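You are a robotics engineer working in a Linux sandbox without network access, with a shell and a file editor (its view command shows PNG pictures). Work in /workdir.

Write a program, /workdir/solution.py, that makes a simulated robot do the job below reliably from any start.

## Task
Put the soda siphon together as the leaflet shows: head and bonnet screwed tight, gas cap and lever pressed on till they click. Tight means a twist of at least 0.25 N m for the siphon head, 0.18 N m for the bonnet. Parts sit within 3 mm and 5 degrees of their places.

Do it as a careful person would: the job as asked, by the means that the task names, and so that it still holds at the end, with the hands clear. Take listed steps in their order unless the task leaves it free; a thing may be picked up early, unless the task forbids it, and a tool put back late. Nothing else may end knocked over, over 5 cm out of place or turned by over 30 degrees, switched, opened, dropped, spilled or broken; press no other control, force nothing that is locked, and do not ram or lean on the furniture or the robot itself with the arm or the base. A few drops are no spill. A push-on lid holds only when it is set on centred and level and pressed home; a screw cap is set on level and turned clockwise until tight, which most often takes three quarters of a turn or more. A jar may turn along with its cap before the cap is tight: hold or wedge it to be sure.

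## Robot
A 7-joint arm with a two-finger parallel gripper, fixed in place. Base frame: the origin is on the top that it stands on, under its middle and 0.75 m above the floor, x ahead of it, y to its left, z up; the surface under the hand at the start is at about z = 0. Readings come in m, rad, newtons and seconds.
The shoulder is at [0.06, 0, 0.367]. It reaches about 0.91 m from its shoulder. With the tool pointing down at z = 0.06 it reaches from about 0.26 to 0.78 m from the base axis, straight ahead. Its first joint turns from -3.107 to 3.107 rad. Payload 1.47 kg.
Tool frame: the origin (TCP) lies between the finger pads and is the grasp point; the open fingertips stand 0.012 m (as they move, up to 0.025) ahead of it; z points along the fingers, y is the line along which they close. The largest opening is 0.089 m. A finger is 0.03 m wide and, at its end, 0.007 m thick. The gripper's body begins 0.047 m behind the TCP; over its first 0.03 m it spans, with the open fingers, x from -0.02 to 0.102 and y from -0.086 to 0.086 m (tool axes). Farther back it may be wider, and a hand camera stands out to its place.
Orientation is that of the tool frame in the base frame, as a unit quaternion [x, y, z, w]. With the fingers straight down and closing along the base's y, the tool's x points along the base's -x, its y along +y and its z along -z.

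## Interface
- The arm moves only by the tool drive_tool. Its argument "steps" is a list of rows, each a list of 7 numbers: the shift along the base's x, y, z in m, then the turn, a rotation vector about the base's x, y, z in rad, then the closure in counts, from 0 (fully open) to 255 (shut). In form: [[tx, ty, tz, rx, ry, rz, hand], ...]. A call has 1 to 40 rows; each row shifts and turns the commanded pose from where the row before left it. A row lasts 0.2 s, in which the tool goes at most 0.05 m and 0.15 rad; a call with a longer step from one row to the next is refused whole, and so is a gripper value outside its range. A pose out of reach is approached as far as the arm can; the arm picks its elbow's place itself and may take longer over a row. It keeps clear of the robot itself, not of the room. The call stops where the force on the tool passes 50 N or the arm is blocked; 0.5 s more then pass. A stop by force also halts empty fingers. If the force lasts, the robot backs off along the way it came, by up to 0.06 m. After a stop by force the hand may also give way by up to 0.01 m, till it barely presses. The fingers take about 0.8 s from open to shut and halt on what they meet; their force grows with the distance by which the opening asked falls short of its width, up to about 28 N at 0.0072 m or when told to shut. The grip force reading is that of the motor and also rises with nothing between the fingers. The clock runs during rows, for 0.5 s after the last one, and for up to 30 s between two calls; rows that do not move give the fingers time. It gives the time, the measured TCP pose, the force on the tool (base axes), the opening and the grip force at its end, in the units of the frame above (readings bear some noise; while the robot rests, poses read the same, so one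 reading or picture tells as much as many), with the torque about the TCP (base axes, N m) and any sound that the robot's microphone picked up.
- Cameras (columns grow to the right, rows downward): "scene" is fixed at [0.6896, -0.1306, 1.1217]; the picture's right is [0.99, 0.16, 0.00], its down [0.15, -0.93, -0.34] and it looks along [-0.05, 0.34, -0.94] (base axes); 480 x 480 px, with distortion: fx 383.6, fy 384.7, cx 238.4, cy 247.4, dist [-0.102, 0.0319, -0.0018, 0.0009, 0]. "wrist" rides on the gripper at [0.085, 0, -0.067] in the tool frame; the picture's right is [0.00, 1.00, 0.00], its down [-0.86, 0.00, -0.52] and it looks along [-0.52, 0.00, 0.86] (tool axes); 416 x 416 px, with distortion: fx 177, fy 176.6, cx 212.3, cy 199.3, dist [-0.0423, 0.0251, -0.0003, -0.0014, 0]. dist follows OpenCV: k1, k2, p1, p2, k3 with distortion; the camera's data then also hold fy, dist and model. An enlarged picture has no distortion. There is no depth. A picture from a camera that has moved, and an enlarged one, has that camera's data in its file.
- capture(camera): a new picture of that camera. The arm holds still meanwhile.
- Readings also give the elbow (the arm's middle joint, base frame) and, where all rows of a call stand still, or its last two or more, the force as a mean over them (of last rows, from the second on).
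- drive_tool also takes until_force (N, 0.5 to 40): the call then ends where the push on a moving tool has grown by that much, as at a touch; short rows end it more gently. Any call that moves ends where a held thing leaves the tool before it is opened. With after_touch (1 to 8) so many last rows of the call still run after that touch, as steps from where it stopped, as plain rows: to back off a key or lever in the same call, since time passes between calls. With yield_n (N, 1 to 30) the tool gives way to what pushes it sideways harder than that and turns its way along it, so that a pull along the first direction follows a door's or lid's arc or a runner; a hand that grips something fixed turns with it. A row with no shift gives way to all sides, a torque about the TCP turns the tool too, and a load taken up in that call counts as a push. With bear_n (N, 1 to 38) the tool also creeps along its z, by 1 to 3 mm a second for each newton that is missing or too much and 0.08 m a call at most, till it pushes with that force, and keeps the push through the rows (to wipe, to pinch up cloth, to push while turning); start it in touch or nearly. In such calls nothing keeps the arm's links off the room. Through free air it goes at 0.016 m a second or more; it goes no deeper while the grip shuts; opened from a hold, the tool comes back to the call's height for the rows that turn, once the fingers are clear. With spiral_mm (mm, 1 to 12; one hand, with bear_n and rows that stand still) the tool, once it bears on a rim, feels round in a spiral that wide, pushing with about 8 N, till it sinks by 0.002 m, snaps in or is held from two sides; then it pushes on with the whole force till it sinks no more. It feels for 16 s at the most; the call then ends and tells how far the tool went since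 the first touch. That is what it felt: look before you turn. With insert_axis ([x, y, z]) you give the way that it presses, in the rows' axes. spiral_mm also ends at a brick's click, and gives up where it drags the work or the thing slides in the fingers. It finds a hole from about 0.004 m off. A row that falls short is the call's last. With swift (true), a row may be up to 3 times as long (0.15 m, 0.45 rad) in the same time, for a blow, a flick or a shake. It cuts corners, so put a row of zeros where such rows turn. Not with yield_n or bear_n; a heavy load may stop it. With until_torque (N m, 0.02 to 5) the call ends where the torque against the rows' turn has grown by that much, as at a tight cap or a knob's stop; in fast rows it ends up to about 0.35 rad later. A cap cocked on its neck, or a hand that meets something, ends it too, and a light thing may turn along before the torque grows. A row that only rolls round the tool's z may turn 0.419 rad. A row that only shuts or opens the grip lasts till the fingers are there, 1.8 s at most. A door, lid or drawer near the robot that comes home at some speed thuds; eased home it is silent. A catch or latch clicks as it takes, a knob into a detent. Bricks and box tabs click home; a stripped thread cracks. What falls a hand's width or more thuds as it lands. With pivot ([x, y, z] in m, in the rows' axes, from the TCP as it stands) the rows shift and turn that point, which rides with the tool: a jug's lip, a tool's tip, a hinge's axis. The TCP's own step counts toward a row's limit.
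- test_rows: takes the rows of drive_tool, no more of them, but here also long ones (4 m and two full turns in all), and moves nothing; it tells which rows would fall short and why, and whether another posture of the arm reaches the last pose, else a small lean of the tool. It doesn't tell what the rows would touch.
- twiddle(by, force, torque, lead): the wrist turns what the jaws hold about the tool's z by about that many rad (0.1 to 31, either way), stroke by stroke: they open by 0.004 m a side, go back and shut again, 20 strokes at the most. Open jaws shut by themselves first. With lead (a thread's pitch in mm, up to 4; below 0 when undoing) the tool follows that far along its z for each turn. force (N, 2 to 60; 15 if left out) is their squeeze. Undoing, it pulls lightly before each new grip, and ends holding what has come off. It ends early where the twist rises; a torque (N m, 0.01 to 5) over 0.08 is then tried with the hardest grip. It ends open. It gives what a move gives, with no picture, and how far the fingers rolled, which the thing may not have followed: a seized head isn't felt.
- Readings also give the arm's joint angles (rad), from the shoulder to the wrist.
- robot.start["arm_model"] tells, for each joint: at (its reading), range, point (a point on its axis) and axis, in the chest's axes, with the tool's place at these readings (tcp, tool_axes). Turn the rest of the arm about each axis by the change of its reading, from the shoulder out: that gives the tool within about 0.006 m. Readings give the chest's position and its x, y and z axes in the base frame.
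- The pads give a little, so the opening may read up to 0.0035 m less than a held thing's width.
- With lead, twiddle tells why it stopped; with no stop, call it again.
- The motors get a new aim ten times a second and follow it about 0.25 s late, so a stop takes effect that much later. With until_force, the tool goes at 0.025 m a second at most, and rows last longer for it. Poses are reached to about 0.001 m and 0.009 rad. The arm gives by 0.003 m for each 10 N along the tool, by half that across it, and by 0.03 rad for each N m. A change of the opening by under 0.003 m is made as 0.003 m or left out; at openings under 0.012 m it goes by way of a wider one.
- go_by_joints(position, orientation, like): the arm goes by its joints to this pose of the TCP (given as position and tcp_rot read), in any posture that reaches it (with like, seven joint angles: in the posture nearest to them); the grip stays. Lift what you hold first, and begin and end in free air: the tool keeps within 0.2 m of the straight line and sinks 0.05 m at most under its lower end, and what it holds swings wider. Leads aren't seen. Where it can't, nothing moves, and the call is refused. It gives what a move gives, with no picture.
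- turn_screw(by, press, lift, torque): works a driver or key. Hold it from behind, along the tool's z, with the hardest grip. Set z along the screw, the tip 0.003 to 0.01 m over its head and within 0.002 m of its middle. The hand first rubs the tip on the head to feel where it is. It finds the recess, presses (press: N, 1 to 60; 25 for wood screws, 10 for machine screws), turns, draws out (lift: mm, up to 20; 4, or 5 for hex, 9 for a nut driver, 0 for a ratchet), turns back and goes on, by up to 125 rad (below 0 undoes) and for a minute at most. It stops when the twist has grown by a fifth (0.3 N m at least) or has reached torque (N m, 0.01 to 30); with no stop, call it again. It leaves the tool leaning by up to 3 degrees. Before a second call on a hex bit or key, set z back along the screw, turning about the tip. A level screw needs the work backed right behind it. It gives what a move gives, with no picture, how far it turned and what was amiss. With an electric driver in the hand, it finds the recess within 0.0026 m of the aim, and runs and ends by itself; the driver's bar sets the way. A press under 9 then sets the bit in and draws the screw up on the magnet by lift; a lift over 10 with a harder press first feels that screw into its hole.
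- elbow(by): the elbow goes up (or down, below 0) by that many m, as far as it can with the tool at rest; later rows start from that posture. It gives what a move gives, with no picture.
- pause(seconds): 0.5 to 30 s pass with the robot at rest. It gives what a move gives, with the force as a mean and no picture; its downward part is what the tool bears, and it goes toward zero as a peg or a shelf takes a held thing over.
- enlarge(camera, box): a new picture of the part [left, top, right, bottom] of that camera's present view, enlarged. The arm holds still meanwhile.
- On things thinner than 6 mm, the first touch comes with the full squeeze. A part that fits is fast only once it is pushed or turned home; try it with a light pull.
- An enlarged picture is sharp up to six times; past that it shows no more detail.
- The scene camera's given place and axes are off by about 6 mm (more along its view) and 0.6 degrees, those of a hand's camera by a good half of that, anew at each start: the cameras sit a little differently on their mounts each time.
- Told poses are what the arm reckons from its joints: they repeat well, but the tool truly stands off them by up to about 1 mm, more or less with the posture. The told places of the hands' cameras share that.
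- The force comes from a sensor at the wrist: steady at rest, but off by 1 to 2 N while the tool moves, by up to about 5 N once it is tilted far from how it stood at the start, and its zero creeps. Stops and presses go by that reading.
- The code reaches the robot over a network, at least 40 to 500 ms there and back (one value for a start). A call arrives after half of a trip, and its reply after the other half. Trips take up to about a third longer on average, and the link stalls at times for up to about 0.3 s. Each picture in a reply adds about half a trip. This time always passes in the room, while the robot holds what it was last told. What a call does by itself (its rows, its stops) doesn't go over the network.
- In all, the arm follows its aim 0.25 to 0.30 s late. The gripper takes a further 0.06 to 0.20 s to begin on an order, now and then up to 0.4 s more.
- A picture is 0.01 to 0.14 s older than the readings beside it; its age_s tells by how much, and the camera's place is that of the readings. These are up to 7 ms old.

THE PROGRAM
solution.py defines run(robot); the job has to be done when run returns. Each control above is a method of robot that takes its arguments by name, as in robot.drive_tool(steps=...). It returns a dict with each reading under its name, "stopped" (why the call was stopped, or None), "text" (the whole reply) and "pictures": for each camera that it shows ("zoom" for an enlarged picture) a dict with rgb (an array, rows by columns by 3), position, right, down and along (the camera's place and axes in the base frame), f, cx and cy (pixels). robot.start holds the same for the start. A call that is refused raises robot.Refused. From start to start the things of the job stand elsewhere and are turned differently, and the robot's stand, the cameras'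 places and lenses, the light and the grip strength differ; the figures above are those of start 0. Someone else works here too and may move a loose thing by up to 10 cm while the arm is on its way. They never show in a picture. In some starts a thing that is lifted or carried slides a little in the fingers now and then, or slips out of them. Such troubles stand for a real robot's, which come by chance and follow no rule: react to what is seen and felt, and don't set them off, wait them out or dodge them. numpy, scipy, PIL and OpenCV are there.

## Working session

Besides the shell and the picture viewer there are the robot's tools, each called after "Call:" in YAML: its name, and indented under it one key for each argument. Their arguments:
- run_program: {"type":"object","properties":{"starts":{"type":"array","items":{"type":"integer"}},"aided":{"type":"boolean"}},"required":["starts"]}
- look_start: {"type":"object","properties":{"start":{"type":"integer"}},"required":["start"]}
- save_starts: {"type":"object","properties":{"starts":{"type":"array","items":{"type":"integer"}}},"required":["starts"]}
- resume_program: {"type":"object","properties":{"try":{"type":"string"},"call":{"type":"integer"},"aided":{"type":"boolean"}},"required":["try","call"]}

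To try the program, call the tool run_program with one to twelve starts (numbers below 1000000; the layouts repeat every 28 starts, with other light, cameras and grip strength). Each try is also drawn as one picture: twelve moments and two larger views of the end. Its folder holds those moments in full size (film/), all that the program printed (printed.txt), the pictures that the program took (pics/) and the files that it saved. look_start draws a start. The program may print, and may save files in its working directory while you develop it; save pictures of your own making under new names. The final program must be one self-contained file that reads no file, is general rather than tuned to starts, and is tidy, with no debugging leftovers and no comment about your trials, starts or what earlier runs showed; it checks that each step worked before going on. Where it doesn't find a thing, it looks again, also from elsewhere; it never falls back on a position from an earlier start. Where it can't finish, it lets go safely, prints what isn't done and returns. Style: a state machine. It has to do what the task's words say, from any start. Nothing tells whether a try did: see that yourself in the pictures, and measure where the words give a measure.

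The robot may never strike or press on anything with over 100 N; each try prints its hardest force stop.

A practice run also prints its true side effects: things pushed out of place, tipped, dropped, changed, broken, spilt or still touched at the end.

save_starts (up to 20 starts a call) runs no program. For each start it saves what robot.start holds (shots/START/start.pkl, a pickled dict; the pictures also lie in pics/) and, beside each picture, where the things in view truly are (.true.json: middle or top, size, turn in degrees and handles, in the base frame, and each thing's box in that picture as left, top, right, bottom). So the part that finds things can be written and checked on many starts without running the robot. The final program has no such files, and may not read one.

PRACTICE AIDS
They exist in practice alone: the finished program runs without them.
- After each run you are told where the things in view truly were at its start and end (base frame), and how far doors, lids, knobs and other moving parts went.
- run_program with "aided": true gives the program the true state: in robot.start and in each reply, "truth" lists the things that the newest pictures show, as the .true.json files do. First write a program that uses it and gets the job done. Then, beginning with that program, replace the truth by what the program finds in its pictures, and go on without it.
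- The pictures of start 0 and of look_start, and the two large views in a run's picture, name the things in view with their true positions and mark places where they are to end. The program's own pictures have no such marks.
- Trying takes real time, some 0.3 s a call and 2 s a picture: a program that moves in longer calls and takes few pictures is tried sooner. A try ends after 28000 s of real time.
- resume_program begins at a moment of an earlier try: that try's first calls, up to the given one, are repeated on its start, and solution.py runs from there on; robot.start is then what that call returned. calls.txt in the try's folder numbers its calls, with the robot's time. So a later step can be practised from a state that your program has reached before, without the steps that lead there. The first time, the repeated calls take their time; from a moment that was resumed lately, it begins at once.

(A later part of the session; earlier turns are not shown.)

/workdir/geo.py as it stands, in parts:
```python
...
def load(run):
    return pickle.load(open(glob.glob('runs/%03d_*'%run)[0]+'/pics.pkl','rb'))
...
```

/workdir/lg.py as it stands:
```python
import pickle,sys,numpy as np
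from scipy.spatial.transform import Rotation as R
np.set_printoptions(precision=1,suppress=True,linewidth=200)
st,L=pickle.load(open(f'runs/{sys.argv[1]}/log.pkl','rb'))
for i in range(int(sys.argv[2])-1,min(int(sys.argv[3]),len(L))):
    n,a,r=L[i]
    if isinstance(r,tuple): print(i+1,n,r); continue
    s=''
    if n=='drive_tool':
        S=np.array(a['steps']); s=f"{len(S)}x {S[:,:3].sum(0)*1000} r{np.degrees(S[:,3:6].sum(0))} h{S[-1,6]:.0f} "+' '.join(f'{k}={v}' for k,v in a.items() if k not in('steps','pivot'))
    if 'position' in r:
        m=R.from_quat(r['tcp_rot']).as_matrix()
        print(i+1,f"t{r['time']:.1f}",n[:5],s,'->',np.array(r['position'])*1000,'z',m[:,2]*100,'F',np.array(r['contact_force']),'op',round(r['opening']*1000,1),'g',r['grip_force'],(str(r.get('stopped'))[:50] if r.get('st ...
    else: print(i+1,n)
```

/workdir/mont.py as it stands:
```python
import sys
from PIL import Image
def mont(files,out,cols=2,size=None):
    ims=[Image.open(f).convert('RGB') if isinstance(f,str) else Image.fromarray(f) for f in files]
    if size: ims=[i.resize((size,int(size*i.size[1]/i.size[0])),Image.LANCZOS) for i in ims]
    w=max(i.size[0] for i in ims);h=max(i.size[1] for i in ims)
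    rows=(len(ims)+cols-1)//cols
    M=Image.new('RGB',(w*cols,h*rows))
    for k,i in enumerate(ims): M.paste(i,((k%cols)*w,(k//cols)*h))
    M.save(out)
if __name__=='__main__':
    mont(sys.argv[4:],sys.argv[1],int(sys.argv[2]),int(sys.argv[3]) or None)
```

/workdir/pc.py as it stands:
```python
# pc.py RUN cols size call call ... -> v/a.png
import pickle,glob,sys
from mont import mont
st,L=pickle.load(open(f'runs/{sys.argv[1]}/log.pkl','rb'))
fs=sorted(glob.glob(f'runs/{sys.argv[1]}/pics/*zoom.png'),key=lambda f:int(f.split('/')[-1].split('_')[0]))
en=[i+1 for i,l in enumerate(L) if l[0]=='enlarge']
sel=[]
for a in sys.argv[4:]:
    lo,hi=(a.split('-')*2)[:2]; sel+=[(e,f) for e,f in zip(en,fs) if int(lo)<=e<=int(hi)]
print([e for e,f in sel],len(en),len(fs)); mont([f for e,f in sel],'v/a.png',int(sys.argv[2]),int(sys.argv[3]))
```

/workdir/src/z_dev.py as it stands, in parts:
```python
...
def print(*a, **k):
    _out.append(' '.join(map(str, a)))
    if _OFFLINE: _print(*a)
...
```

```bash
cd /workdir && cat e12.py e13.py; cat xlib.py; cat off.py; cat t14.py
```

```text
def press(x,n,lean):
    F0=np.array(x.st['contact_force']); d=np.zeros(2)
    for i in range(n):
        x.drive([[*map(float,d/2),-.001,0,0,0,x.hand]]*2+[[0]*6+[x.hand]]*2); x.show('press')
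        F=np.array(x.st['contact_force'])-F0; d=.00015*(F[:2]-lean*(F[2]+3))+np.array([-.8,-.55])*.00015
        if x.st['stopped'] or x.st['contact_force'][2]>44 or 'click' in x.st['text']: break
def run(robot):
    x=X(robot,3,0); B=np.array([.4505,.2953,.209]); x.note(robot.pause(seconds=.5))
    a=np.radians(-5); Xd=np.array([np.cos(a),np.sin(a),0]); S=B+Xd*.038; S[2]=.198
    R=x.R; x.grip(cnt(.02)); fine(x,B+[0,0,.055],R); touch(x,.02,3); press(x,20,np.zeros(2)); x.zoom(B+[0,0,.02],.05,'scene'); x.go([*x.p[:2],.31]); x.zoom(B+[0,0,.02],.05,'scene'); tr(x,'soda lever','gas cap','bonnet','valve pin')
    x.save()
def press(x,n,lean):
    F0=np.array(x.st['contact_force']); d=np.zeros(2)
    for i in range(n):
        x.drive([[*map(float,d/2),-.001,0,0,0,x.hand]]*2+[[0]*6+[x.hand]]*2); x.show('press')
        F=np.array(x.st['contact_force'])-F0; d=.00015*(F[:2]-lean*(F[2]+3))+np.array([-.8,-.55])*.00015
        if x.st['stopped'] or x.st['contact_force'][2]>44 or 'heard' in x.st: break
def run(robot):
    x=X(robot,3,0); B=np.array([.4505,.2953,.209]); x.note(robot.pause(seconds=.5))
    a=np.radians(-5); Xd=np.array([np.cos(a),np.sin(a),0]); S=B+Xd*.038; S[2]=.198
    R=x.R; x.grip(cnt(.06)); x.go(B+[0,0,.036],R); x.grip(255); x.go(B+[0,0,.09]); x.go([.55,.08,.3]); x.go([.55,.08,.035]); touch(x,.015); x.grip(cnt(.06)); x.go([.55,.08,.3]); 
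    R=frame(-UP,Xd); jgo(x,S+Xd*.003+[0,0,.08],R); x.grip(cnt(.003)); fine(x,S+Xd*.003+[0,0,.035],R); x.zoom(S,.04,'scene'); touch(x,.02,2); press(x,20,Xd[:2]*.15); x.zoom(S,.04,'scene'); x.go([*x.p[:2],.3]); x.zoom(S,.04,'scene'); tr(x,'gas cap','siphon head','siphon bottle')
    R=twistR(B,0); x.hand=cnt(.045); jgo(x,B+[0,0,.07],R); x.grip(cnt(.045)); fine(x,B+[0,0,.05],R); x.go(B+[0,0,.022]); x.grip(255); x.show('grip')
    for i in range(12):
        x.drive([[0,0,0,0,0,-.03,255]]+[[0]*6+[255]]*2); x.show('more')
    x.grip(cnt(.045)); x.go(B+[0,0,.07]); x.zoom(S,.06,'scene'); tr(x,'bonnet','siphon head','siphon bottle')
    x.save()
import numpy as np, pickle, time
from scipy.spatial.transform import Rotation as Rot
np.set_printoptions(precision=4,suppress=True,linewidth=150)
UP=np.array([0,0,1.])
def unit(v): v=np.asarray(v,float); return v/np.linalg.norm(v)
def rz(a): return Rot.from_rotvec([0,0,a]).as_matrix()
def ry(a): return Rot.from_rotvec([0,a,0]).as_matrix()
def toolR(yaw,tilt=0):
    # yaw: heading the camera looks to (tool -x); tilt>0: fingers point along heading
    return rz(yaw)@ry(-tilt)@np.diag([-1.,1,-1])
class X:
    def __init__(s,robot,start=None,hand=0):
        s.r=robot; s.s0=robot.start if start is None else pickle.load(open(f'/workdir/shots/{start}/start.pkl','rb')); s.st=robot.start; s.hand=hand; s.pics=[]; s.truth={}
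        s.note(robot.start)
    def note(s,r):
        if 'position' in r: s.st=r
        for t in r.get('truth',[]) or []: s.truth[t['name']]=t
        return r
    @property
    def p(s): return np.array(s.st['position'])
    @property
    def R(s): return Rot.from_quat(s.st['tcp_rot']).as_matrix()
    def rows(s,p,R=None,hand=None,step=0.045,turn=0.14,rv=None):
        if hand is not None: s.hand=hand
        d=np.array(p)-s.p
        if rv is None: rv=np.zeros(3) if R is None else Rot.from_matrix(R@s.R.T).as_rotvec()
        n=max(1,int(np.ceil(max(np.linalg.norm(d)/step,np.linalg.norm(rv)/turn))))
        return [[*map(float,d/n),*map(float,np.array(rv)/n),s.hand]]*n
    def drive(s,rows,**k):
        for i in range(0,len(rows),40):
            r=s.note(s.r.drive_tool(steps=rows[i:i+40],**k))
            if r['stopped']: break
        return r
    def go(s,p,R=None,hand=None,step=0.045,turn=0.14,rv=None,**k):
        r=s.drive(s.rows(p,R,hand,step,turn,rv),**k)
        return r
    def grip(s,hand):
        s.hand=hand; return s.drive([[0,0,0,0,0,0,hand]])
    def keep(s,c,tag):
        s.pics.append(dict(c,tag=tag,p=s.p,R=s.R,opening=s.st['opening'],q=s.st['joint angles'],truth=dict(s.truth)))
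    def cap(s,cam='wrist',tag=''):
        r=s.note(s.r.capture(camera=cam)); c=r['pictures'][cam]; s.keep(c,tag); return c
    def wcam(s):
        c=s.s0['pictures']['wrist']; R0=Rot.from_quat(s.s0['tcp_rot']).as_matrix(); p0=np.array(s.s0['position'])
        A=s.R@R0.T
        return dict(c,position=s.p+A@(c['position']-p0),right=A@c['right'],down=A@c['down'],along=A@c['along'])
    def zoom(s,P,rad,cam='wrist',tag=''):
        import cv2
        c=s.wcam() if cam=='wrist' else s.s0['pictures']['scene']
        v=np.array([c['right'],c['down'],c['along']])@(np.array(P)-c['position'])
        K=np.array([[c['f'],0,c['cx']],[0,c['fy'],c['cy']],[0,0,1]])
        u=cv2.projectPoints(v[None],np.zeros(3),np.zeros(3),K,np.array(c['dist']))[0].ravel()
        W=c['rgb'].shape[0]; h=min(max(c['f']*rad/v[2],W/12),W/2)
        u=np.clip(u,h,W-h)
        r=s.note(s.r.enlarge(camera=cam,box=[int(u[0]-h),int(u[1]-h),int(u[0]+h),int(u[1]+h)]))
        z=r['pictures']['zoom']; s.keep(z,tag); return z
    def save(s,n='pics.pkl'): pickle.dump(s.pics,open(n,'wb'))
    def show(s,t=''):
        e=[l for l in snd(s.st) if not l.startswith('stopped in row')]
        e=[l for l in e if not l.startswith('mean force')]
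        if e: print('   >>',e)
        r=s.st; print(t,'t',r['time'],'p',r['position'],'F',r['contact_force'],'T',r['ft_torque'],'open',r['opening'],r['grip_force'],'q7',r['joint angles'][6],'|',(r['stopped'] or '')[:70])
R0=np.diag([1.,-1,-1])
def wrap(a): return (a+np.pi)%(2*np.pi)-np.pi
def split(p,R):
    az=np.arctan2(p[1],p[0]); L=rz(-az)@R; z=L[:,2]
    ax=np.cross(-UP,z); n=np.linalg.norm(ax); sw=ax/n*np.arctan2(n,-z[2]) if n>1e-9 else np.zeros(3)
    T=R0.T@Rot.from_rotvec(-sw).as_matrix()@L
    return np.array([az,np.hypot(p[0],p[1]),p[2],sw[0],sw[1],np.arctan2(T[1,0],T[0,0])])
def join(c):
    return np.array([c[1]*np.cos(c[0]),c[1]*np.sin(c[0]),c[2]]), rz(c[0])@Rot.from_rotvec([c[3],c[4],0]).as_matrix()@R0@rz(c[5])
def travel(x,p,R,hand=None):
    if hand is not None: x.hand=hand
    a=split(x.p,x.R); b=split(p,R)
    for n in range(1,200):
        P=[join(a+(b-a)*i/n) for i in range(n+1)]
        rows=[[*map(float,q[0]-o[0]),*map(float,Rot.from_matrix(q[1]@o[1].T).as_rotvec()),x.hand] for o,q in zip(P,P[1:])]
        A=np.array(rows)
        if np.linalg.norm(A[:,:3],axis=1).max()<0.048 and np.linalg.norm(A[:,3:6],axis=1).max()<0.145: break
    return x.drive(rows)
def twistR(p,tw,out=0,side=0):
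    return join(np.array([np.arctan2(p[1],p[0]),1,0,side,-out,tw]))[1]
class Arm:
    def __init__(s,st):
        m=st['arm_model']; s.q0=np.array(m['at']); s.lim=np.array(m['range']); o=np.array(st['chest position'])
        s.pt=np.array(m['point'])+o; s.ax=np.array(m['axis']); s.ax/=np.linalg.norm(s.ax,axis=1)[:,None]
        s.tcp=np.array(m['tcp'])+o; s.Rt=Rot.from_matrix(np.array(m['tool_axes']).T).as_matrix()
    def fk(s,q):
        Rs=Rot.from_rotvec(s.ax*(np.array(q)-s.q0)[:,None]).as_matrix()
        R=np.eye(3); t=np.zeros(3); P=[];A=[]
        for i in range(7):
            P.append(R@s.pt[i]+t); A.append(R@s.ax[i])
            t=R@(s.pt[i]-Rs[i]@s.pt[i])+t; R=R@Rs[i]
        return R@s.tcp+t,R@s.Rt,np.array(P),np.array(A)
    def ik(s,p,R,q=None):
        if q is None:
            c=split(p,R); q=np.array([c[0],0.2,0,1.6,0,1.0,c[5]])
        q=np.array(q,float); w=np.array([1,1,.15,1,1,1,1.])
        for it in range(60):
            pp,RR,P,A=s.fk(q)
            e=np.r_[p-pp,Rot.from_matrix(R@RR.T).as_rotvec()*.3]
            if np.linalg.norm(e)<1e-4: return q
            J=np.r_[np.cross(A,pp-P).T,A.T*.3]*w
            d=w*(J.T@np.linalg.solve(J@J.T+1e-4*np.eye(6),e))
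            q=np.clip(q+d*min(1,.4/np.abs(d).max()),s.lim[:,0]+.02,s.lim[:,1]-.02)
        return None
def jgo(x,p,R):
    if not hasattr(x,'arm'): x.arm=Arm(x.s0)
    q=x.arm.ik(np.array(p),R); assert q is not None,('no ik',p)
    r=x.note(x.r.go_by_joints(position=list(map(float,p)),orientation=list(map(float,Rot.from_matrix(R).as_quat())),like=list(map(float,q))))
    x.q=q
    return r
def err(x,p,R): return np.r_[(x.p-p)*1000,Rot.from_matrix(x.R@R.T).as_rotvec()*1000].round(1)
def cnt(w): return float(np.clip(255*(1-w/0.0888),0,255))
def fine(x,p,R,tol=.00035,n=6):
    p=np.array(p)
    for i in range(n):
        e=p-x.p
        if np.linalg.norm(e[:2])<tol and abs(e[2])<.0008: break
        x.drive([[*map(float,e*.7),0,0,0,x.hand]])
def both(x,P,rad,tag):
    x.zoom(P,rad,tag=tag); x.zoom(P,rad,cam='scene',tag=tag+' S')
def snd(r): return [l for l in r['text'].split('\n') if not l.split(':')[0] in ('time','position','tcp_rot','contact_force','ft_torque','opening','grip_force','joint angles','elbow',"joints allow a turn about the tool's z of",'chest position','chest axes')]
def touch(x,d,f=3,**k):
    r=x.go(x.p+[0,0,-d],step=.002,until_force=f,**k); x.show('touch'); return r
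def tr(x,*names):
    for n in names:
        t=x.truth[n]; print('  T',n,t['centre'],t['yaw'],t['tilt'],t['foot_top_z'],{k:v for k,v in t.items() if k not in('name','centre','yaw','tilt','size','foot_top_z')})
def headpose(t):
    a=np.radians(t['yaw']-90); ax=np.array([np.cos(a),np.sin(a),0]); Xd=-np.cross(UP,ax)*np.cos(.19)+UP*np.sin(.19)
    R=np.array([Xd,np.cross(ax,Xd),ax]).T
    return R,np.array(t['centre'])-R@[-.01,0,.027]
def frame(z,xh):
    z=unit(z); xx=unit(np.array(xh)-z*np.dot(xh,z)); return np.array([xx,np.cross(z,xx),z]).T
import pickle,glob,numpy as np,cv2,time,sys
for f in sorted(glob.glob('src/[a-y]_*.py')): exec(compile(open(f).read(),f,'exec'))
from mont import mont
np.set_printoptions(precision=1,suppress=True,linewidth=170)
def data(s):
    f=glob.glob(f'runs/018_start{s}/pics.pkl') or glob.glob(f'runs/017_start{s}/pics.pkl')
    return pickle.load(open(f[0],'rb'))
def truepose(part,t):
    c=np.array(t['centre']); yaw=np.radians(t['yaw']+90)
    if part is HEAD and t['tilt']>45:
        ax=level(np.radians(t['yaw']-90)); Xd=-np.cross(UP,ax)*np.cos(.19)+UP*np.sin(.19)
        R=np.array([Xd,np.cross(ax,Xd),ax]).T; return frame(R,c-R@[-.01,0,.027]+[0,0,0])
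    R=turn(UP*yaw)
    if t['tilt']>45: R=R@turn(Y*np.radians(-t['tilt']))
    off={'siphon head':[-.01,0,.027],'soda lever':[.018,0,.0205]}.get(part.name,[0,0,part.middle[2]])
    return frame(R[:3,:3],c-R[:3,:3]@off)
def draw(view,items,crop=None):
    im=np.clip(view.rgb,0,255).astype(np.uint8).copy()
    for thing,pose in items:
        if pose is None: continue
        p,n=outline(thing,pose,view)
        for u in view.project(placed(pose,p)): cv2.circle(im,tuple(np.round(u*16).astype(int)),10,(0,255,0),-1,cv2.LINE_AA,4)
    return im
from off import *
from scipy.spatial import ConvexHull
np.set_printoptions(precision=2,suppress=True)
rng=np.random.default_rng(0)
for part,com in ((HEAD,(-3,0,23)),(LEVER,(1,0,14)),(LEVER,(6,0,18)),(PIN,(0,0,19.5)),(RISER,(0,0,100))):
    P=part.corners-np.array(com)*MM; res={}
    for k in range(400):
        d=rng.normal(size=3); d/=np.linalg.norm(d); step=.1
        while step>2e-3:
            c=d+rng.normal(size=(60,3))*step; c/=np.linalg.norm(c,axis=1)[:,None]
            h=(c@P.T).max(1)
            if h.min()<(P@d).max(): d=c[h.argmin()]
            else: step/=2
        if part.round: d=np.array([np.hypot(*d[:2]),0,d[2]])
        for key in res:
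            if np.linalg.norm(np.array(key)-d)<.15: res[key]+=1; break
        else: res[tuple(d)]=1
    print(part.name,com)
    for k,v in sorted(res.items(),key=lambda x:-x[1]): print('  ',np.array(k),v,round((P@k).max()*1000,1))
```

```bash
cd /workdir && grep -n -A45 "place gas cap" runs/022_start1/dev.txt | head -130; ls runs
```

```text
128:[407 t=785] place gas cap
129-    held sups [0.95, 0.9, 0.28, 0.29] open 18.0 moved [0.  0.1 0.4] before: err [-0.   0.7 -0.1] lean 0.3/0 after: err [0.  0.8 0.3] lean 0.3/0
130-    touch True part z 182.7 tool [ 432.3 -261.6  216.6] F [-0.3  0.1  0.8]
131-[415 t=797] press gas cap
132-    bear F [0.5 1.6 3.9] part z 182.6 open 18.0
133-    bear F [-1.6  0.9  7.5] part z 182.6 open 18.0
134-    bear F [-2.1  2.5 10.9] part z 182.4 open 18.0
135-    bear F [-3.5  2.9 13.9] part z 182.1 open 18.0
136-      heard snap at call 420
137-    bear F [-4.4  3.2 14.6] part z 180.5 open 18.0
138-[423 t=810] let_go gas cap
139-[426 t=814] check gas cap
140-    check siphon head sup 0.45 moved [ 0.4 -0.4  2.7] yaw 0.9 err [ 0.9 -0.8  2.5] lean 0.1/0 yaw 0.6
141-    check gas cap sup 0.98 moved [ 1.  -0.4  0.8] yaw 1.2 err [-0.1 -0.1  0.3] lean 0.0/0
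142-[431 t=821] locate soda lever
143-    located sup 0.83  err [ 0.3 -0.1  0.5] lean 0.1/0 yaw 0.1
144-[436 t=830] plan soda lever
145-    tilt 0>0 width 38.8 final True goal [ 450.1 -295.   216. ]
146-[436 t=830] pick soda lever
147-    pre-grasp sup 0.75 moved [0.4 0.2 0.2] err [0.7 0.1 0.7] lean 0.2/0 yaw -0.1
148-    grip 38.7 27.2 F [0.2 0.  0.4]
149-[447 t=847] place soda lever
150-    held sups [0.77, 0.65, 0.53, 0.32] open 38.7 moved [-0.4  0.5  0.1] before: err [ 0.7 -0.5  0.5] lean 0.3/0 yaw 0.4 after: err [ 0.3 -0.   0.7] lean 0.3/0 yaw 0.1
151-    touch False part z 217.2 tool [ 450.6 -295.5  243.2] F [-1.6  1.5  5.4]
152-[458 t=863] press soda lever
153-    bear F [-2.1  2.3 10.2] part z 217.2 open 38.7
154-    bear F [-3.   2.5 13.2] part z 217.1 open 38.7
155-    bear F [-3.4  2.5 14.8] part z 216.9 open 38.7
156-    bear F [-3.5  3.4 17.9] part z 216.9 open 38.7
157-      heard snap at call 463
158-    bear F [-4.4  3.3 19.7] part z 215.9 open 38.7
159-[467 t=877] let_go soda lever
160-[470 t=882] check soda lever
161-    check siphon head sup 0.43 moved [-0.1  0.9  1.4] yaw -0.4 err [0.8 0.  1.2] lean 0.1/0 yaw 0.2
162-    check soda lever sup 0.89 moved [ 1.1 -1.6  0.3] yaw 0.2 err [-0.5  0.6  0.8] lean 0.1/0 yaw -0.3
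163-The siphon is put together.
164-calls 476 t=891 cpu 50
002_start0
003_start0
004_start11
005_start11
006_start3
007_start3
008_start3
009_start3
010_start3
011_start3
012_start3
013_start3
014_start3
015_start3
016_start3
017_start0
017_start1
017_start10
017_start2
017_start4
017_start5
017_start6
017_start7
017_start8
017_start9
018_start0
018_start11
018_start12
018_start13
018_start14
018_start15
018_start16
018_start17
018_start18
018_start19
018_start3
018_start6
019_start1
019_start3
019_start4
020_start1
021_start18
022_start1
022_start18
022_start3
022_start4
023_start18
024_start18
025_start0
025_start18
025_start2
025_start5
025_start6
025_start7
025_start8
025_start9
```

```bash
cd /workdir && for f in runs/02[25]_start*/dev.txt; do echo "== $f"; awk '/place neck seal/{p=1} /locate siphon head/{p=0} p' $f | cut -c1-170 | head -14; done; grep -h "grip" runs/02[25]_start*/dev.txt | awk '$2>20 && $2<28' | head -40
```

```text
== runs/022_start1/dev.txt
[79 t=155] place neck seal
    held sups [0.89, 0.44, 0.49, 0.39] open 24.5 moved [-0.3 -0.1  0.4] before: err [-0.6  0.6  0.1] lean 0.3/0 after: err [-0.9  0.5  0.5] lean 0.3/0
    touch False part z 171.5 tool [ 450.  -294.4  198. ] F [ 0.3 -0.1  0. ]
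[92 t=172] tamp neck seal
    touch True  tool [ 450.  -295.2  206.8] F [ 0.2 -0.2  0.6]
[100 t=186] check neck seal
    check neck seal sup 0.87 moved [ 0.4 -0.6  0.4] yaw -2.2 err [-0.  -0.1  0.4] lean 0.0/0
== runs/022_start18/dev.txt
== runs/022_start3/dev.txt
[75 t=157] place neck seal
    held sups [0.37, 0.51, 0.32, 0.42] open 24.4 moved [0. 0. 0.] before: err [0.9 0.1 0.8] lean 0.1/0 after: err [0.9 0.1 0.8] lean 0.1/0
    touch True part z 174.0 tool [451.6 294.7 201.2] F [ 0.  -0.2  0.4]
[88 t=174] tamp neck seal
    touch True  tool [450.4 295.2 207.1] F [-0.3 -0.3  0.7]
[100 t=191] check neck seal
    check neck seal sup 0.77 moved [-0.1  0.3  0.6] yaw 0.9 err [ 0.5 -0.1  0.6] lean 0.0/0
== runs/022_start4/dev.txt
[83 t=178] place neck seal
    held sups [0.65, 0.64, 0.45, 0.45] open 24.0 moved [ 0.1  0.4 -0.1] before: err [-0.2 -0.8  0.8] lean 0.1/0 after: err [-0.1 -0.5  0.7] lean 0.1/0
    touch False part z 172.3 tool [ 350.2 -295.9  200.2] F [0.1 0.1 0.3]
[92 t=192] tamp neck seal
    touch True  tool [ 350.6 -295.5  207. ] F [0.1 0.2 0.5]
[104 t=210] check neck seal
    check neck seal sup 0.86 moved [0.4 0.1 0.7] yaw 0.7 err [-0.4  0.4  0.7] lean 0.0/0
== runs/025_start0/dev.txt
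[104 t=191] place neck seal
    held sups [0.78, 0.88, 0.44, 0.48] open 24.4 moved [ 0.1 -0.1 -1. ] before: err [ 0.9 -1.1  0. ] lean 0.1/0 after: err [ 1.  -1.2 -1. ] lean 0.1/0
    touch False part z 171.2 tool [601.3 294.7 200.2] F [-0.4  0.1 -0.1]
[112 t=202] tamp neck seal
    touch True  tool [601.5 294.9 206.9] F [0.  0.2 0.6]
[119 t=212] check neck seal
    check neck seal sup 0.84 moved [-0.7  0.3 -0.2] yaw -1.4 err [ 0.5 -1.  -0.2] lean 0.0/0
== runs/025_start18/dev.txt
[197 t=362] place neck seal
    held sups [0.74, 0.21, 0.37, 0.29] open 24.8 moved [-0.1  0.5  0.1] before: err [-0.6 -0.6  0.2] lean 0.1/0 after: err [-0.7 -0.2  0.3] lean 0.1/0
    touch True part z 173.6 tool [455.2 -37.9 201.3] F [-0.3 -0.2  0.3]
[206 t=377] tamp neck seal
    touch True  tool [455.7 -38.2 207.2] F [-0.4  0.1  1. ]
[213 t=388] check neck seal
    check neck seal sup 0.87 moved [ 1.2 -0.1  0.2] yaw -1.0 err [ 0.2 -0.1  0.2] lean 0.0/0
== runs/025_start2/dev.txt
[82 t=162] place neck seal
    held sups [0.55, 0.6, 0.52, 0.57] open 24.0 moved [-0.2  0.  -0.9] before: err [-0.1 -0.2  0.6] lean 0.3/0 after: err [-0.3 -0.2 -0.3] lean 0.3/0
    touch True part z 172.8 tool [385.9 110.4 200.9] F [-0.1  0.   0.2]
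[92 t=175] tamp neck seal
    touch True  tool [385.5 110.3 207.2] F [ 0.  -0.2  0.7]
[99 t=186] check neck seal
    check neck seal sup 0.87 moved [ 0.5 -0.   0.7] yaw 0.6 err [0.1 0.3 0.7] lean 0.0/0
== runs/025_start5/dev.txt
[110 t=184] place neck seal
    held sups [0.41, 0.5, 0.45, 0.45] open 24.5 moved [ 0.1 -0.1 -0.6] before: err [0.1 2.4 0.7] lean 0.2/0 after: err [0.2 2.3 0.1] lean 0.1/0
    touch True part z 184.7 tool [601.5 196.3 212.3] F [0.  0.  0.3]
[122 t=198] tamp neck seal
    touch True  tool [601.5 196.9 218. ] F [-1.  -0.2  1.1]
[130 t=208] check neck seal
    check neck seal sup 0.70 moved [-0.3  1.3  5.2] yaw -1.4 err [ 0.1  2.6 -1.8] lean 0.0/19
neck seal, CHECK: it is not home; off by [-0.1  0.8  5.2] mm
[134 t=213] recover neck seal
[134 t=213] plan neck seal
    tilt 0>0 width 26.0 final True goal [601.2 196.8 174. ]
[134 t=213] pick neck seal
    pre-grasp sup 0.50 moved [-0.5 -1.4  0. ] err [-0.4  1.1 -1.8] lean 0.0/19
    grip 25.5 3.7 F [ 0.2  0.1 -0.1]
== runs/025_start6/dev.txt
[89 t=183] place neck seal
    held sups [0.38, 0.52, 0.43, 0.51] open 24.1 moved [-0.4  0.4 -2.5] before: err [-0.2  0.7  0.5] lean 0.1/0 after: err [-0.6  1.  -2. ] lean 0.1/0
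    touch True part z 176.4 tool [601.2 244.9 205.9] F [0. 0. 0.]
[97 t=194] tamp neck seal
    touch True  tool [601.6 245.2 207.1] F [-0.2 -0.1  0.5]
[104 t=205] check neck seal
    check neck seal sup 0.58 moved [-1.3  0.   0.2] yaw 0.4 err [0.6 0.2 0.2] lean 0.0/0
== runs/025_start7/dev.txt
[104 t=200] place neck seal
    held sups [0.45, 0.46, 0.49, 0.5] open 24.4 moved [ 0.   0.1 -0.6] before: err [ 0.2 -0.1  0. ] lean 0.4/0 after: err [ 0.2 -0.1 -0.6] lean 0.3/0
    touch True part z 173.2 tool [500.8 194.8 201.3] F [-0.2  0.3 -0.5]
[111 t=212] tamp neck seal
    touch True  tool [501.2 195.  207.6] F [-0.5  0.5  0.3]
[119 t=224] check neck seal
    check neck seal sup 0.55 moved [-0.2  0.6  0.9] yaw 1.6 err [-0.2 -0.4  0.9] lean 0.0/0
== runs/025_start8/dev.txt
[75 t=154] place neck seal
    held sups [0.79, 0.84, 0.36, 0.42] open 24.0 moved [-0.2 -0.3 -0.2] before: err [-0.2  0.5 -0.4] lean 0.3/0 after: err [-0.4  0.2 -0.6] lean 0.3/0
    touch True part z 174.6 tool [549.8 196.3 201.5] F [-0.2 -0.1 -0.1]
[83 t=167] tamp neck seal
    touch True  tool [550.  195.  206.7] F [-0.3 -0.2  1.1]
[94 t=182] check neck seal
    check neck seal sup 0.86 moved [ 0.  -0.2  0.6] yaw 0.4 err [-0.2 -0.1  0.6] lean 0.0/0
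== runs/025_start9/dev.txt
[108 t=178] place neck seal
    held sups [0.48, 0.56, 0.41, 0.4] open 24.8 moved [ 0.2 -0.1 -0.8] before: err [0.6 0.2 0.2] lean 0.2/0 after: err [ 0.8  0.1 -0.6] lean 0.3/0
    touch True part z 183.7 tool [457.1  39.2 212.5] F [0.3 0.8 0.2]
[116 t=190] tamp neck seal
    touch True  tool [457.3  39.1 207.6] F [0.1 0.3 0.6]
[123 t=200] check neck seal
    check neck seal sup 0.69 moved [-0.1  0.3  1.2] yaw -1.1 err [0.1 0.2 1.2] lean 0.0/0
    grip 24.5 0.2 F [0.1 0.1 0. ]
    grip 21.3 27.6 F [ 0.  -0.1  0. ]
    grip 24.4 1.4 F [-0.1 -0.1  0. ]
    grip 21.2 27.5 F [-0.2  0.   0.1]
    grip 24.0 0.3 F [-0.1  0.1  0.2]
    grip 20.8 22.3 F [-0.1  0.   0. ]
    grip 21.3 27.2 F [0.2 0.  0.2]
    grip 24.4 0.2 F [ 0.1 -0.3  0.1]
    grip 21.2 27.0 F [-0.1 -0.3  0. ]
    grip 24.5 1.2 F [0.2 0.  0.5]
    grip 24.8 2.4 F [ 0.3 -0.1  0.6]
    grip 24.8 2.2 F [0.  0.2 0.3]
    grip 21.3 22.2 F [ 0.  -0.3  0.1]
    grip 24.0 1.6 F [-0.1 -0.1  0.1]
    grip 21.1 21.8 F [ 0.1 -0.1  0.1]
    grip 24.5 2.5 F [0.2 0.2 0.1]
    grip 25.5 3.7 F [ 0.2  0.1 -0.1]
    grip 25.3 3.9 F [-0.1  0.1  0. ]
    grip 26.7 7.7 F [0.  2.1 2.2]
    grip 24.5 1.3 F [ 0.9 -0.9  0.4]
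    grip 26.7 7.5 F [ 0.  -0.1  0. ]
    grip 26.1 0.1 F [-0.1  0.   0.2]
    grip 21.2 27.0 F [-0.3  0.1  0.2]
    grip 24.4 2.5 F [-0.1  0.1  0.5]
    grip 21.1 21.8 F [ 0.  -0.1  0.1]
    grip 24.0 0.6 F [-0.1 -0.1  0.1]
    grip 21.9 27.7 F [0.  0.  0.2]
    grip 24.1 1.1 F [0.1 0.1 0. ]
    grip 24.8 2.1 F [0.  0.  0.5]
    grip 21.1 21.9 F [ 0.2 -0.4  0.6]
    grip 23.1 0.1 F [-0.1  0.1 -0.1]
```

```bash
cd /workdir && awk '/locate neck seal/{p=1} /tamp neck seal/{p=0} p' runs/025_start5/dev.txt | cut -c1-190 | head -24; grep -h "located" runs/02[25]_start*/dev.txt | awk '{gsub(/\[/,"[ ");print}' | sort -k3 -n | head -30
```

```text
[99 t=169] locate neck seal
    located sup 0.74  err [0.4 1.8 0. ] lean 0.0/0
[104 t=176] plan neck seal
    tilt 0>0 width 26.0 final True goal [601.2 196.8 174. ]
[104 t=176] pick neck seal
    pre-grasp sup 0.68 moved [-0.4 -0.3 -0.2] err [ 0.   1.5 -0.2] lean 0.1/0
    grip 24.5 2.5 F [0.2 0.2 0.1]
[110 t=184] place neck seal
    held sups [0.41, 0.5, 0.45, 0.45] open 24.5 moved [ 0.1 -0.1 -0.6] before: err [0.1 2.4 0.7] lean 0.2/0 after: err [0.2 2.3 0.1] lean 0.1/0
    touch True part z 184.7 tool [601.5 196.3 212.3] F [0.  0.  0.3]
    located sup 0.00  
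    located sup 0.00  
    located sup 0.12 moved [ -2.2 -0.2  2.6] err [  6.9 -1.   2.6] lean 0.0/0
    located sup 0.17 moved [  1.8  1.8 -0.8] err [ -109.9  -17.8   84.2] lean 0.0/92
    located sup 0.24  err [ 0.4 4.4 0. ] lean 0.3/180 yaw 74.6
    located sup 0.25  err [  0.8  4.7 -0. ] lean 0.3/180 yaw 75.1
    located sup 0.25  err [ -0.1  4.4  0. ] lean 0.4/180 yaw 73.6
    located sup 0.25  err [ 0.1 4.1 0. ] lean 0.4/180 yaw 74.1
    located sup 0.25  err [ 0.1 4.5 0. ] lean 0.4/180 yaw 74.1
    located sup 0.26 moved [ 1.1 0.3 2.3] err [ -113.   -20.7   87.3] lean 0.0/92
    located sup 0.28 moved [ 1.1 0.6 2.5] err [ -113.   -20.4   87.5] lean 0.0/92
    located sup 0.31 moved [ 1.1 0.4 2.7] err [ -112.8  -20.1   87.7] lean 0.0/92
    located sup 0.32 moved [ 1.1 0.7 2.7] err [ -112.7  -19.6   87.7] lean 0.0/92
    located sup 0.58  err [  0.2 -0.7  0. ] lean 0.1/0
    located sup 0.58  err [ -0.8  0.8  0.1] lean 0.2/0 yaw -0.2
    located sup 0.59  err [ -0.6 -0.3  0. ] lean 0.3/0
    located sup 0.60  err [ -0.1  0.2  0. ] lean 0.4/0
    located sup 0.60  err [ -0.6 -0.1  0. ] lean 0.2/0
    located sup 0.61  err [  0.5 -0.3  0. ] lean 0.2/0
    located sup 0.62  err [ -0.9  0.6  0. ] lean 0.1/0 yaw -0.5
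    located sup 0.63  err [  0.1 -0.5  0. ] lean 0.3/0
    located sup 0.63  err [  0.3 -0.1  0. ] lean 0.3/0
    located sup 0.63  err [ -0.7  0.6  0. ] lean 0.0/0 yaw -0.5
    located sup 0.63  err [ 0.5 0.2 0. ] lean 0.2/0
    located sup 0.64  err [ -0.2 -0.9  0. ] lean 0.1/0 yaw -0.1
    located sup 0.65  err [ -0.7  0.4  0. ] lean 0.1/0
    located sup 0.65  err [ -1.1  0.9  0.1] lean 0.3/0
    located sup 0.65  err [ -1.3  0.2  0.1] lean 0.2/0 yaw -0.8
    located sup 0.66  err [  0.8 -0.4  0. ] lean 0.0/0 yaw -0.2
    located sup 0.66  err [ -0.  -0.4  0. ] lean 0.1/0
```

```bash
cd /workdir && cat > dr.py <<'EOF'
import pickle,sys,glob,numpy as np
for f in sorted(sum((glob.glob(f'runs/{a}_start*/log.pkl') for a in sys.argv[1:]),[])):
    st,L=pickle.load(open(f,'rb'))
    for i,(n,a,r) in enumerate(L):
        if not isinstance(r,tuple) and 'left the tool' in str(r.get('stopped')):
            g=max(k for k in range(i) if L[k][0]=='drive_tool' and len(L[k][1]['steps'])==1 and not any(L[k][1]['steps'][0][:6]))
            print(f[5:16],'call',i+1,n,'since grip %.1fs'%(r['time']-L[g][2]['time']),'from',np.round(L[g][2]['position'],3),'at',np.round(r['position'],3),r.get('heard'),'|',r['stopped'][:90])
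EOF
python3 dr.py 019 020 021 022 023 024 025; python3 t14.py
```

```text
022_start3/ call 404 go_by_joints since grip 4.8s from [0.57  0.232 0.034] at [0.545 0.262 0.219] thud | the held thing left the tool; the commanded pose is now the measured one
022_start4/ call 122 drive_tool since grip 7.7s from [ 0.052 -0.317  0.037] at [ 0.463 -0.054  0.243] thud | stopped in row 1: the held thing left the tool; the commanded pose is now the measured one
025_start18 call 71 drive_tool since grip 2.2s from [0.322 0.235 0.199] at [0.322 0.234 0.345] thud | stopped in row 8: the held thing left the tool; the commanded pose is now the measured one
025_start18 call 135 drive_tool since grip 1.1s from [ 0.18  -0.038  0.032] at [ 0.179 -0.037  0.06 ] None | stopped in row 2: the held thing left the tool; the commanded pose is now the measured one
025_start18 call 267 drive_tool since grip 1.9s from [0.572 0.222 0.036] at [0.572 0.223 0.073] None | stopped in row 1: the held thing left the tool; the commanded pose is now the measured one
025_start6/ call 89 drive_tool since grip 6.1s from [0.713 0.262 0.085] at [0.713 0.262 0.027] None | stopped in row 1: the held thing left the tool; the commanded pose is now the measured one
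025_start6/ call 120 drive_tool since grip 2.7s from [0.624 0.098 0.036] at [0.623 0.097 0.123] None | stopped in row 1: the held thing left the tool; the commanded pose is now the measured one
siphon head (-3, 0, 23)
   [-0.28  0.96  0.  ] 156 20.9
   [-0.28 -0.96  0.  ] 135 20.9
   [ 0.  0. -1.] 94 23.0
   [-0. -0.  1.] 15 31.0
soda lever (1, 0, 14)
   [-0.03  0.88  0.47] 121 16.5
   [ 0. -0. -1.] 118 14.0
   [-0.03 -0.88  0.47] 96 16.5
   [-0.1  -0.    0.99] 32 20.7
   [-0.99  0.    0.14] 31 20.0
   [-0.96  0.29  0.06] 1 20.1
   [-0.96 -0.29  0.06] 1 20.1
soda lever (6, 0, 18)
   [-0.03 -0.88  0.47] 141 14.8
   [-0.03  0.88  0.47] 108 14.8
   [ 0.  0. -1.] 63 18.0
   [-0.1   0.    0.99] 51 17.3
   [ 0.71  0.07 -0.7 ] 23 22.1
   [-0.99 -0.    0.14] 14 24.4
valve pin (0, 0, 19.5)
   [1. 0. 0.] 400 8.0
riser tube (0, 0, 100)
   [ 1.    0.   -0.06] 400 10.0
```

```bash
cd /workdir && python3 lg.py 025_start6 86 92; python3 lg.py 025_start6 116 122; python3 lg.py 025_start18 132 136;  python3 lg.py 025_start18 263 268; python3 lg.py 022_start4 116 123; python3 lg.py 022_start3 400 405; python3 lg.py 025_start18 68 72
```

```text
86 t177.1 drive 1x [0. 0. 0.] r[0. 0. 0.] h149  -> [712.9 262.1  84.9] z [  -0.4    0.2 -100. ] F [0.2 0.  0.2] op 37.1 g 0.2   
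87 t180.2 drive 12x [  0.1   0.2 -57.7] r[-0.  -0.2 -0.1] h149 until_force=5 -> [712.7 262.1  27.5] z [  -0.4    0.2 -100. ] F [0.6 0.1 0.3] op 37.1 g 0.0   
88 t181.3 drive 2x [0. 0. 0.] r[0. 0. 0.] h149  -> [712.7 262.1  27.8] z [  -0.4    0.2 -100. ] F [0.4 0.1 0.3] op 37.1 g 0.0   
89 t183.2 drive 1x [0. 0. 0.] r[0. 0. 0.] h187  -> [712.8 262.2  27. ] z [  -0.2    0.2 -100. ] F [0.3 0.1 0.5] op 26.1 g 0.1 stopped in row 1: the held thing left the tool; th  
90 t184.7 drive 3x [ 0.   0.  57.9] r[0. 0. 0.] h187  -> [712.9 262.2  85.2] z [  -0.2    0.4 -100. ] F [0.2 0.2 0.5] op 24.1 g 2.1   
91 t186.2 go_by  -> [670.9 262.  193.7] z [   0.2    0.2 -100. ] F [ 0.3 -0.1  0.2] op 24.1 g 2.9   
92 t187.6 go_by  -> [600.4 245.2 281.6] z [  -0.2    0.1 -100. ] F [0.3 0.4 0.6] op 24.1 g 2.3   
116 t227.3 drive 12x [  0.2  -0.1 -57.1] r[-0.   0.2 -0.2] h161 until_force=5 -> [623.7  97.4  36.2] z [-24.9   9.  -96.4] F [ 0.3 -0.5  0. ] op 33.1 g 0.0   
117 t228.4 drive 2x [0. 0. 0.] r[0. 0. 0.] h161  -> [623.4  97.4  36.3] z [-24.9   8.8 -96.4] F [ 0.4 -0.5  0.1] op 33.1 g 0.1   
118 t230.2 drive 1x [0. 0. 0.] r[0. 0. 0.] h216  -> [623.5  97.5  36.3] z [-24.9   9.  -96.4] F [ 0.1 -0.4  0.3] op 21.2 g 27.0   
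119 t231.5 drive 3x [ 0.   0.  46.5] r[0. 0. 0.] h216  -> [623.5  97.   83. ] z [-24.9   8.8 -96.4] F [ 0.4 -0.7 -0.6] op 21.2 g 27.2   
120 t232.9 drive 1x [ 0.  0. 40.] r[0. 0. 0.] h216  -> [623.3  97.1 122.9] z [-24.7   8.8 -96.5] F [ 0.  -0.6  0. ] op 11.6 g 0.1 stopped in row 1: the held thing left the tool; th  
121 t234.0 drive 1x [0. 0. 0.] r[0. 0. 0.] h161  -> [623.7  97.1 123. ] z [-24.7   8.8 -96.5] F [ 0.3 -0.6  0.1] op 32.5 g 0.1   
122 t234.9 drive 1x [0. 0. 0.] r[0. 0. 0.] h161  -> [623.7  97.1 123.1] z [-24.7   8.8 -96.5] F [ 0.4 -0.6 -0.2] op 32.5 g 0.1   
132 t255.2 drive 24x [   0.1    0.  -115.7] r[ 0.1  0.1 -0.1] h149 until_force=5 -> [180.7 -38.1  32.1] z [-45.6  19.8 -86.8] F [-0.3  0.3 -0.4] op 37.1 g 0.0   
133 t256.4 drive 2x [0. 0. 0.] r[0. 0. 0.] h149  -> [180.3 -37.9  32.2] z [-45.6  19.8 -86.8] F [-0.5  0.3 -0.4] op 37.1 g 0.0   
134 t257.5 drive 1x [0. 0. 0.] r[0. 0. 0.] h187  -> [180.3 -38.   32.2] z [-45.6  19.8 -86.8] F [-0.3  0.3  0.1] op 24.5 g 1.2   
135 t258.6 drive 2x [ 0.  0. 27.] r[0. 0. 0.] h187  -> [179.1 -37.4  59.7] z [-45.3  19.5 -87. ] F [-0.5  0.3 -0.3] op 24.1 g 0.0 stopped in row 2: the held thing left the tool; th  
136 t259.8 drive 1x [0. 0. 0.] r[0. 0. 0.] h149  -> [179.  -37.5  59.4] z [-45.5  19.7 -86.9] F [-0.3  0.1 -0.2] op 36.7 g 0.0   
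263 t479.6 drive 1x [-0.2  0.1 -0.6] r[0. 0. 0.] h98  -> [571.8 222.   35.4] z [   0.1   -0.2 -100. ] F [-0.6 -0.2 -0.1] op 54.2 g 0.0   
264 t480.7 drive 2x [0. 0. 0.] r[0. 0. 0.] h98  -> [571.8 222.   35.6] z [   0.1   -0.2 -100. ] F [-0.4 -0.1 -0.2] op 54.2 g 0.0   
265 t482.1 drive 1x [0. 0. 0.] r[0. 0. 0.] h153  -> [571.8 222.   35.6] z [   0.1   -0.2 -100. ] F [-0.5  0.  -0.1] op 44.1 g 25.2   
266 t483.2 drive 2x [ 0.  0. 27.] r[0. 0. 0.] h153  -> [571.4 222.   62.6] z [   0.1   -0.2 -100. ] F [-0.5  0.1 -0.6] op 43.7 g 0.5   
267 t484.0 drive 9x [  0.   0. 320.] r[0. 0. 0.] h153  -> [572.5 222.6  72.6] z [   0.3   -0.3 -100. ] F [-0.4  0.   0. ] op 35.3 g 0.1 stopped in row 1: the held thing left the tool; th  
268 t485.4 drive 1x [0. 0. 0.] r[0. 0. 0.] h98  -> [572.5 222.6  72.5] z [   0.1   -0.2 -100. ] F [-0.5  0.3 -0.2] op 54.2 g 0.0   
116 t234.8 drive 11x [ -0.    0.1 -53.2] r[ 0.1 -0.1 -0. ] h161 until_force=5 -> [  51.6 -317.4   37.3] z [-66.2 -25.1 -70.7] F [-0.2  0.   0.4] op 32.7 g 0.1   
117 t236.0 drive 2x [0. 0. 0.] r[0. 0. 0.] h161  -> [  51.6 -317.2   37.4] z [-66.1 -25.3 -70.6] F [0.  0.  0.3] op 32.7 g 0.1   
118 t238.0 drive 1x [0. 0. 0.] r[0. 0. 0.] h216  -> [  51.6 -317.2   37.4] z [-66.1 -25.3 -70.6] F [-0.1  0.   0.3] op 20.8 g 22.3   
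119 t239.2 drive 2x [ 0.  0. 27.] r[0. 0. 0.] h216  -> [  51.5 -317.    64.1] z [-66.  -25.1 -70.8] F [ 0.2  0.  -0.7] op 20.5 g 20.9   
120 t241.3 drive 4x [  0.    0.  120.5] r[0. 0. 0.] h216  -> [  52.1 -316.7  185.2] z [-66.  -25.1 -70.8] F [ 0.1 -0.1 -0.5] op 20.5 g 20.7   
121 t244.8 go_by  -> [463.2 -54.3 251.9] z [-18.5  67.7 -71.2] F [0.1 0.  0.3] op 19.2 g 1.0   
122 t245.7 drive 5x [  -0.2    0.5 -160.8] r[ 0.2 -0.  -0.2] h216  -> [463.4 -53.7 242.6] z [-18.5  67.7 -71.2] F [-0.1  0.1  0.1] op 13.5 g 0.1 stopped in row 1: the held thing left the tool; th thud 
123 t246.9 drive 1x [0. 0. 0.] r[0. 0. 0.] h161  -> [463.2 -53.8 242.5] z [-18.5  67.7 -71.2] F [0.1 0.2 0.1] op 32.7 g 0.0   
400 t803.8 drive 2x [0. 0. 0.] r[0. 0. 0.] h172  -> [570.  231.5  33.9] z [   0.3    0.3 -100. ] F [1.  0.7 0.1] op 29.2 g 0.1   
401 t805.3 drive 1x [0. 0. 0.] r[0. 0. 0.] h226  -> [570.  231.5  33.8] z [   0.3    0.3 -100. ] F [0.9 0.6 0.1] op 18.0 g 19.8   
402 t806.5 drive 2x [ 0.  0. 27.] r[0. 0. 0.] h226  -> [570.  231.6  61. ] z [   0.3    0.3 -100. ] F [1.  0.5 0. ] op 18.0 g 19.4   
403 t808.0 drive 3x [ 0.  0. 80.] r[0. 0. 0.] h226  -> [570.  231.  141.3] z [   0.2    0.1 -100. ] F [1.  0.4 0.1] op 18.0 g 19.8   
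404 t810.1 go_by  -> [544.8 261.8 218.6] z [   1.4    0.5 -100. ] F [1.1 1.1 1.6] op 10.4 g 0.1 the held thing left the tool; the commanded pose i thud 
405 t811.5 drive 1x [0. 0. 0.] r[0. 0. 0.] h172  -> [543.9 259.7 214. ] z [   0.6    0.2 -100. ] F [0.8 0.5 0. ] op 29.2 g 0.1   
68 t132.0 drive 8x [ -0.2   0.  -37.4] r[ 0.  -0.2  0.3] h189 until_force=5 -> [322.3 234.5 198.8] z [   0.4   -0.2 -100. ] F [-0.2 -0.1 -0.3] op 22.7 g 0.0   
69 t133.2 drive 2x [0. 0. 0.] r[0. 0. 0.] h189  -> [322.2 234.7 198.9] z [   0.6   -0.1 -100. ] F [-0.1  0.  -0.2] op 22.7 g 0.0   
70 t134.3 drive 1x [0. 0. 0.] r[0. 0. 0.] h244  -> [322.2 234.7 198.9] z [   0.6   -0.1 -100. ] F [-0.3 -0.1 -0.3] op 11.9 g 20.1   
71 t136.5 drive 9x [  0.   0. 177.] r[0. 0. 0.] h244  -> [321.5 234.1 345.1] z [   0.8   -0.1 -100. ] F [-0.3 -0.2 -0.2] op 3.5 g 0.1 stopped in row 8: the held thing left the tool; th thud 
72 t137.8 drive 1x [0. 0. 0.] r[0. 0. 0.] h189  -> [321.6 234.2 345.3] z [   0.6   -0.3 -100. ] F [-0.2 -0.1 -0.5] op 22.4 g 0.1   
```

```bash
cd /workdir && python3 pc.py 025_start6 6 250 122-153; cat mont.py; ls runs/025_start6 runs/025_start6/pics | head -30
```

```text
[125, 126, 127, 129, 130, 131, 133, 134, 135, 137, 138, 139, 142, 144, 147, 148, 149, 151, 152, 153] 107 107
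import sys
from PIL import Image
def mont(files,out,cols=2,size=None):
    ims=[Image.open(f).convert('RGB') if isinstance(f,str) else Image.fromarray(f) for f in files]
    if size: ims=[i.resize((size,int(size*i.size[1]/i.size[0])),Image.LANCZOS) for i in ims]
    w=max(i.size[0] for i in ims);h=max(i.size[1] for i in ims)
    rows=(len(ims)+cols-1)//cols
    M=Image.new('RGB',(w*cols,h*rows))
    for k,i in enumerate(ims): M.paste(i,((k%cols)*w,(k//cols)*h))
    M.save(out)
if __name__=='__main__':
    mont(sys.argv[4:],sys.argv[1],int(sys.argv[2]),int(sys.argv[3]) or None)
runs/025_start6:
calls.txt
dev.txt
film
film.png
log.pkl
pics
printed.txt
solution.py

runs/025_start6/pics:
000_scene.json
000_scene.png
000_wrist.json
000_wrist.png
003_zoom.json
003_zoom.png
007_zoom.json
007_zoom.png
011_zoom.json
011_zoom.png
014_zoom.json
014_zoom.png
016_zoom.json
016_zoom.png
019_zoom.json
019_zoom.png
021_zoom.json
021_zoom.png
022_zoom.json
```

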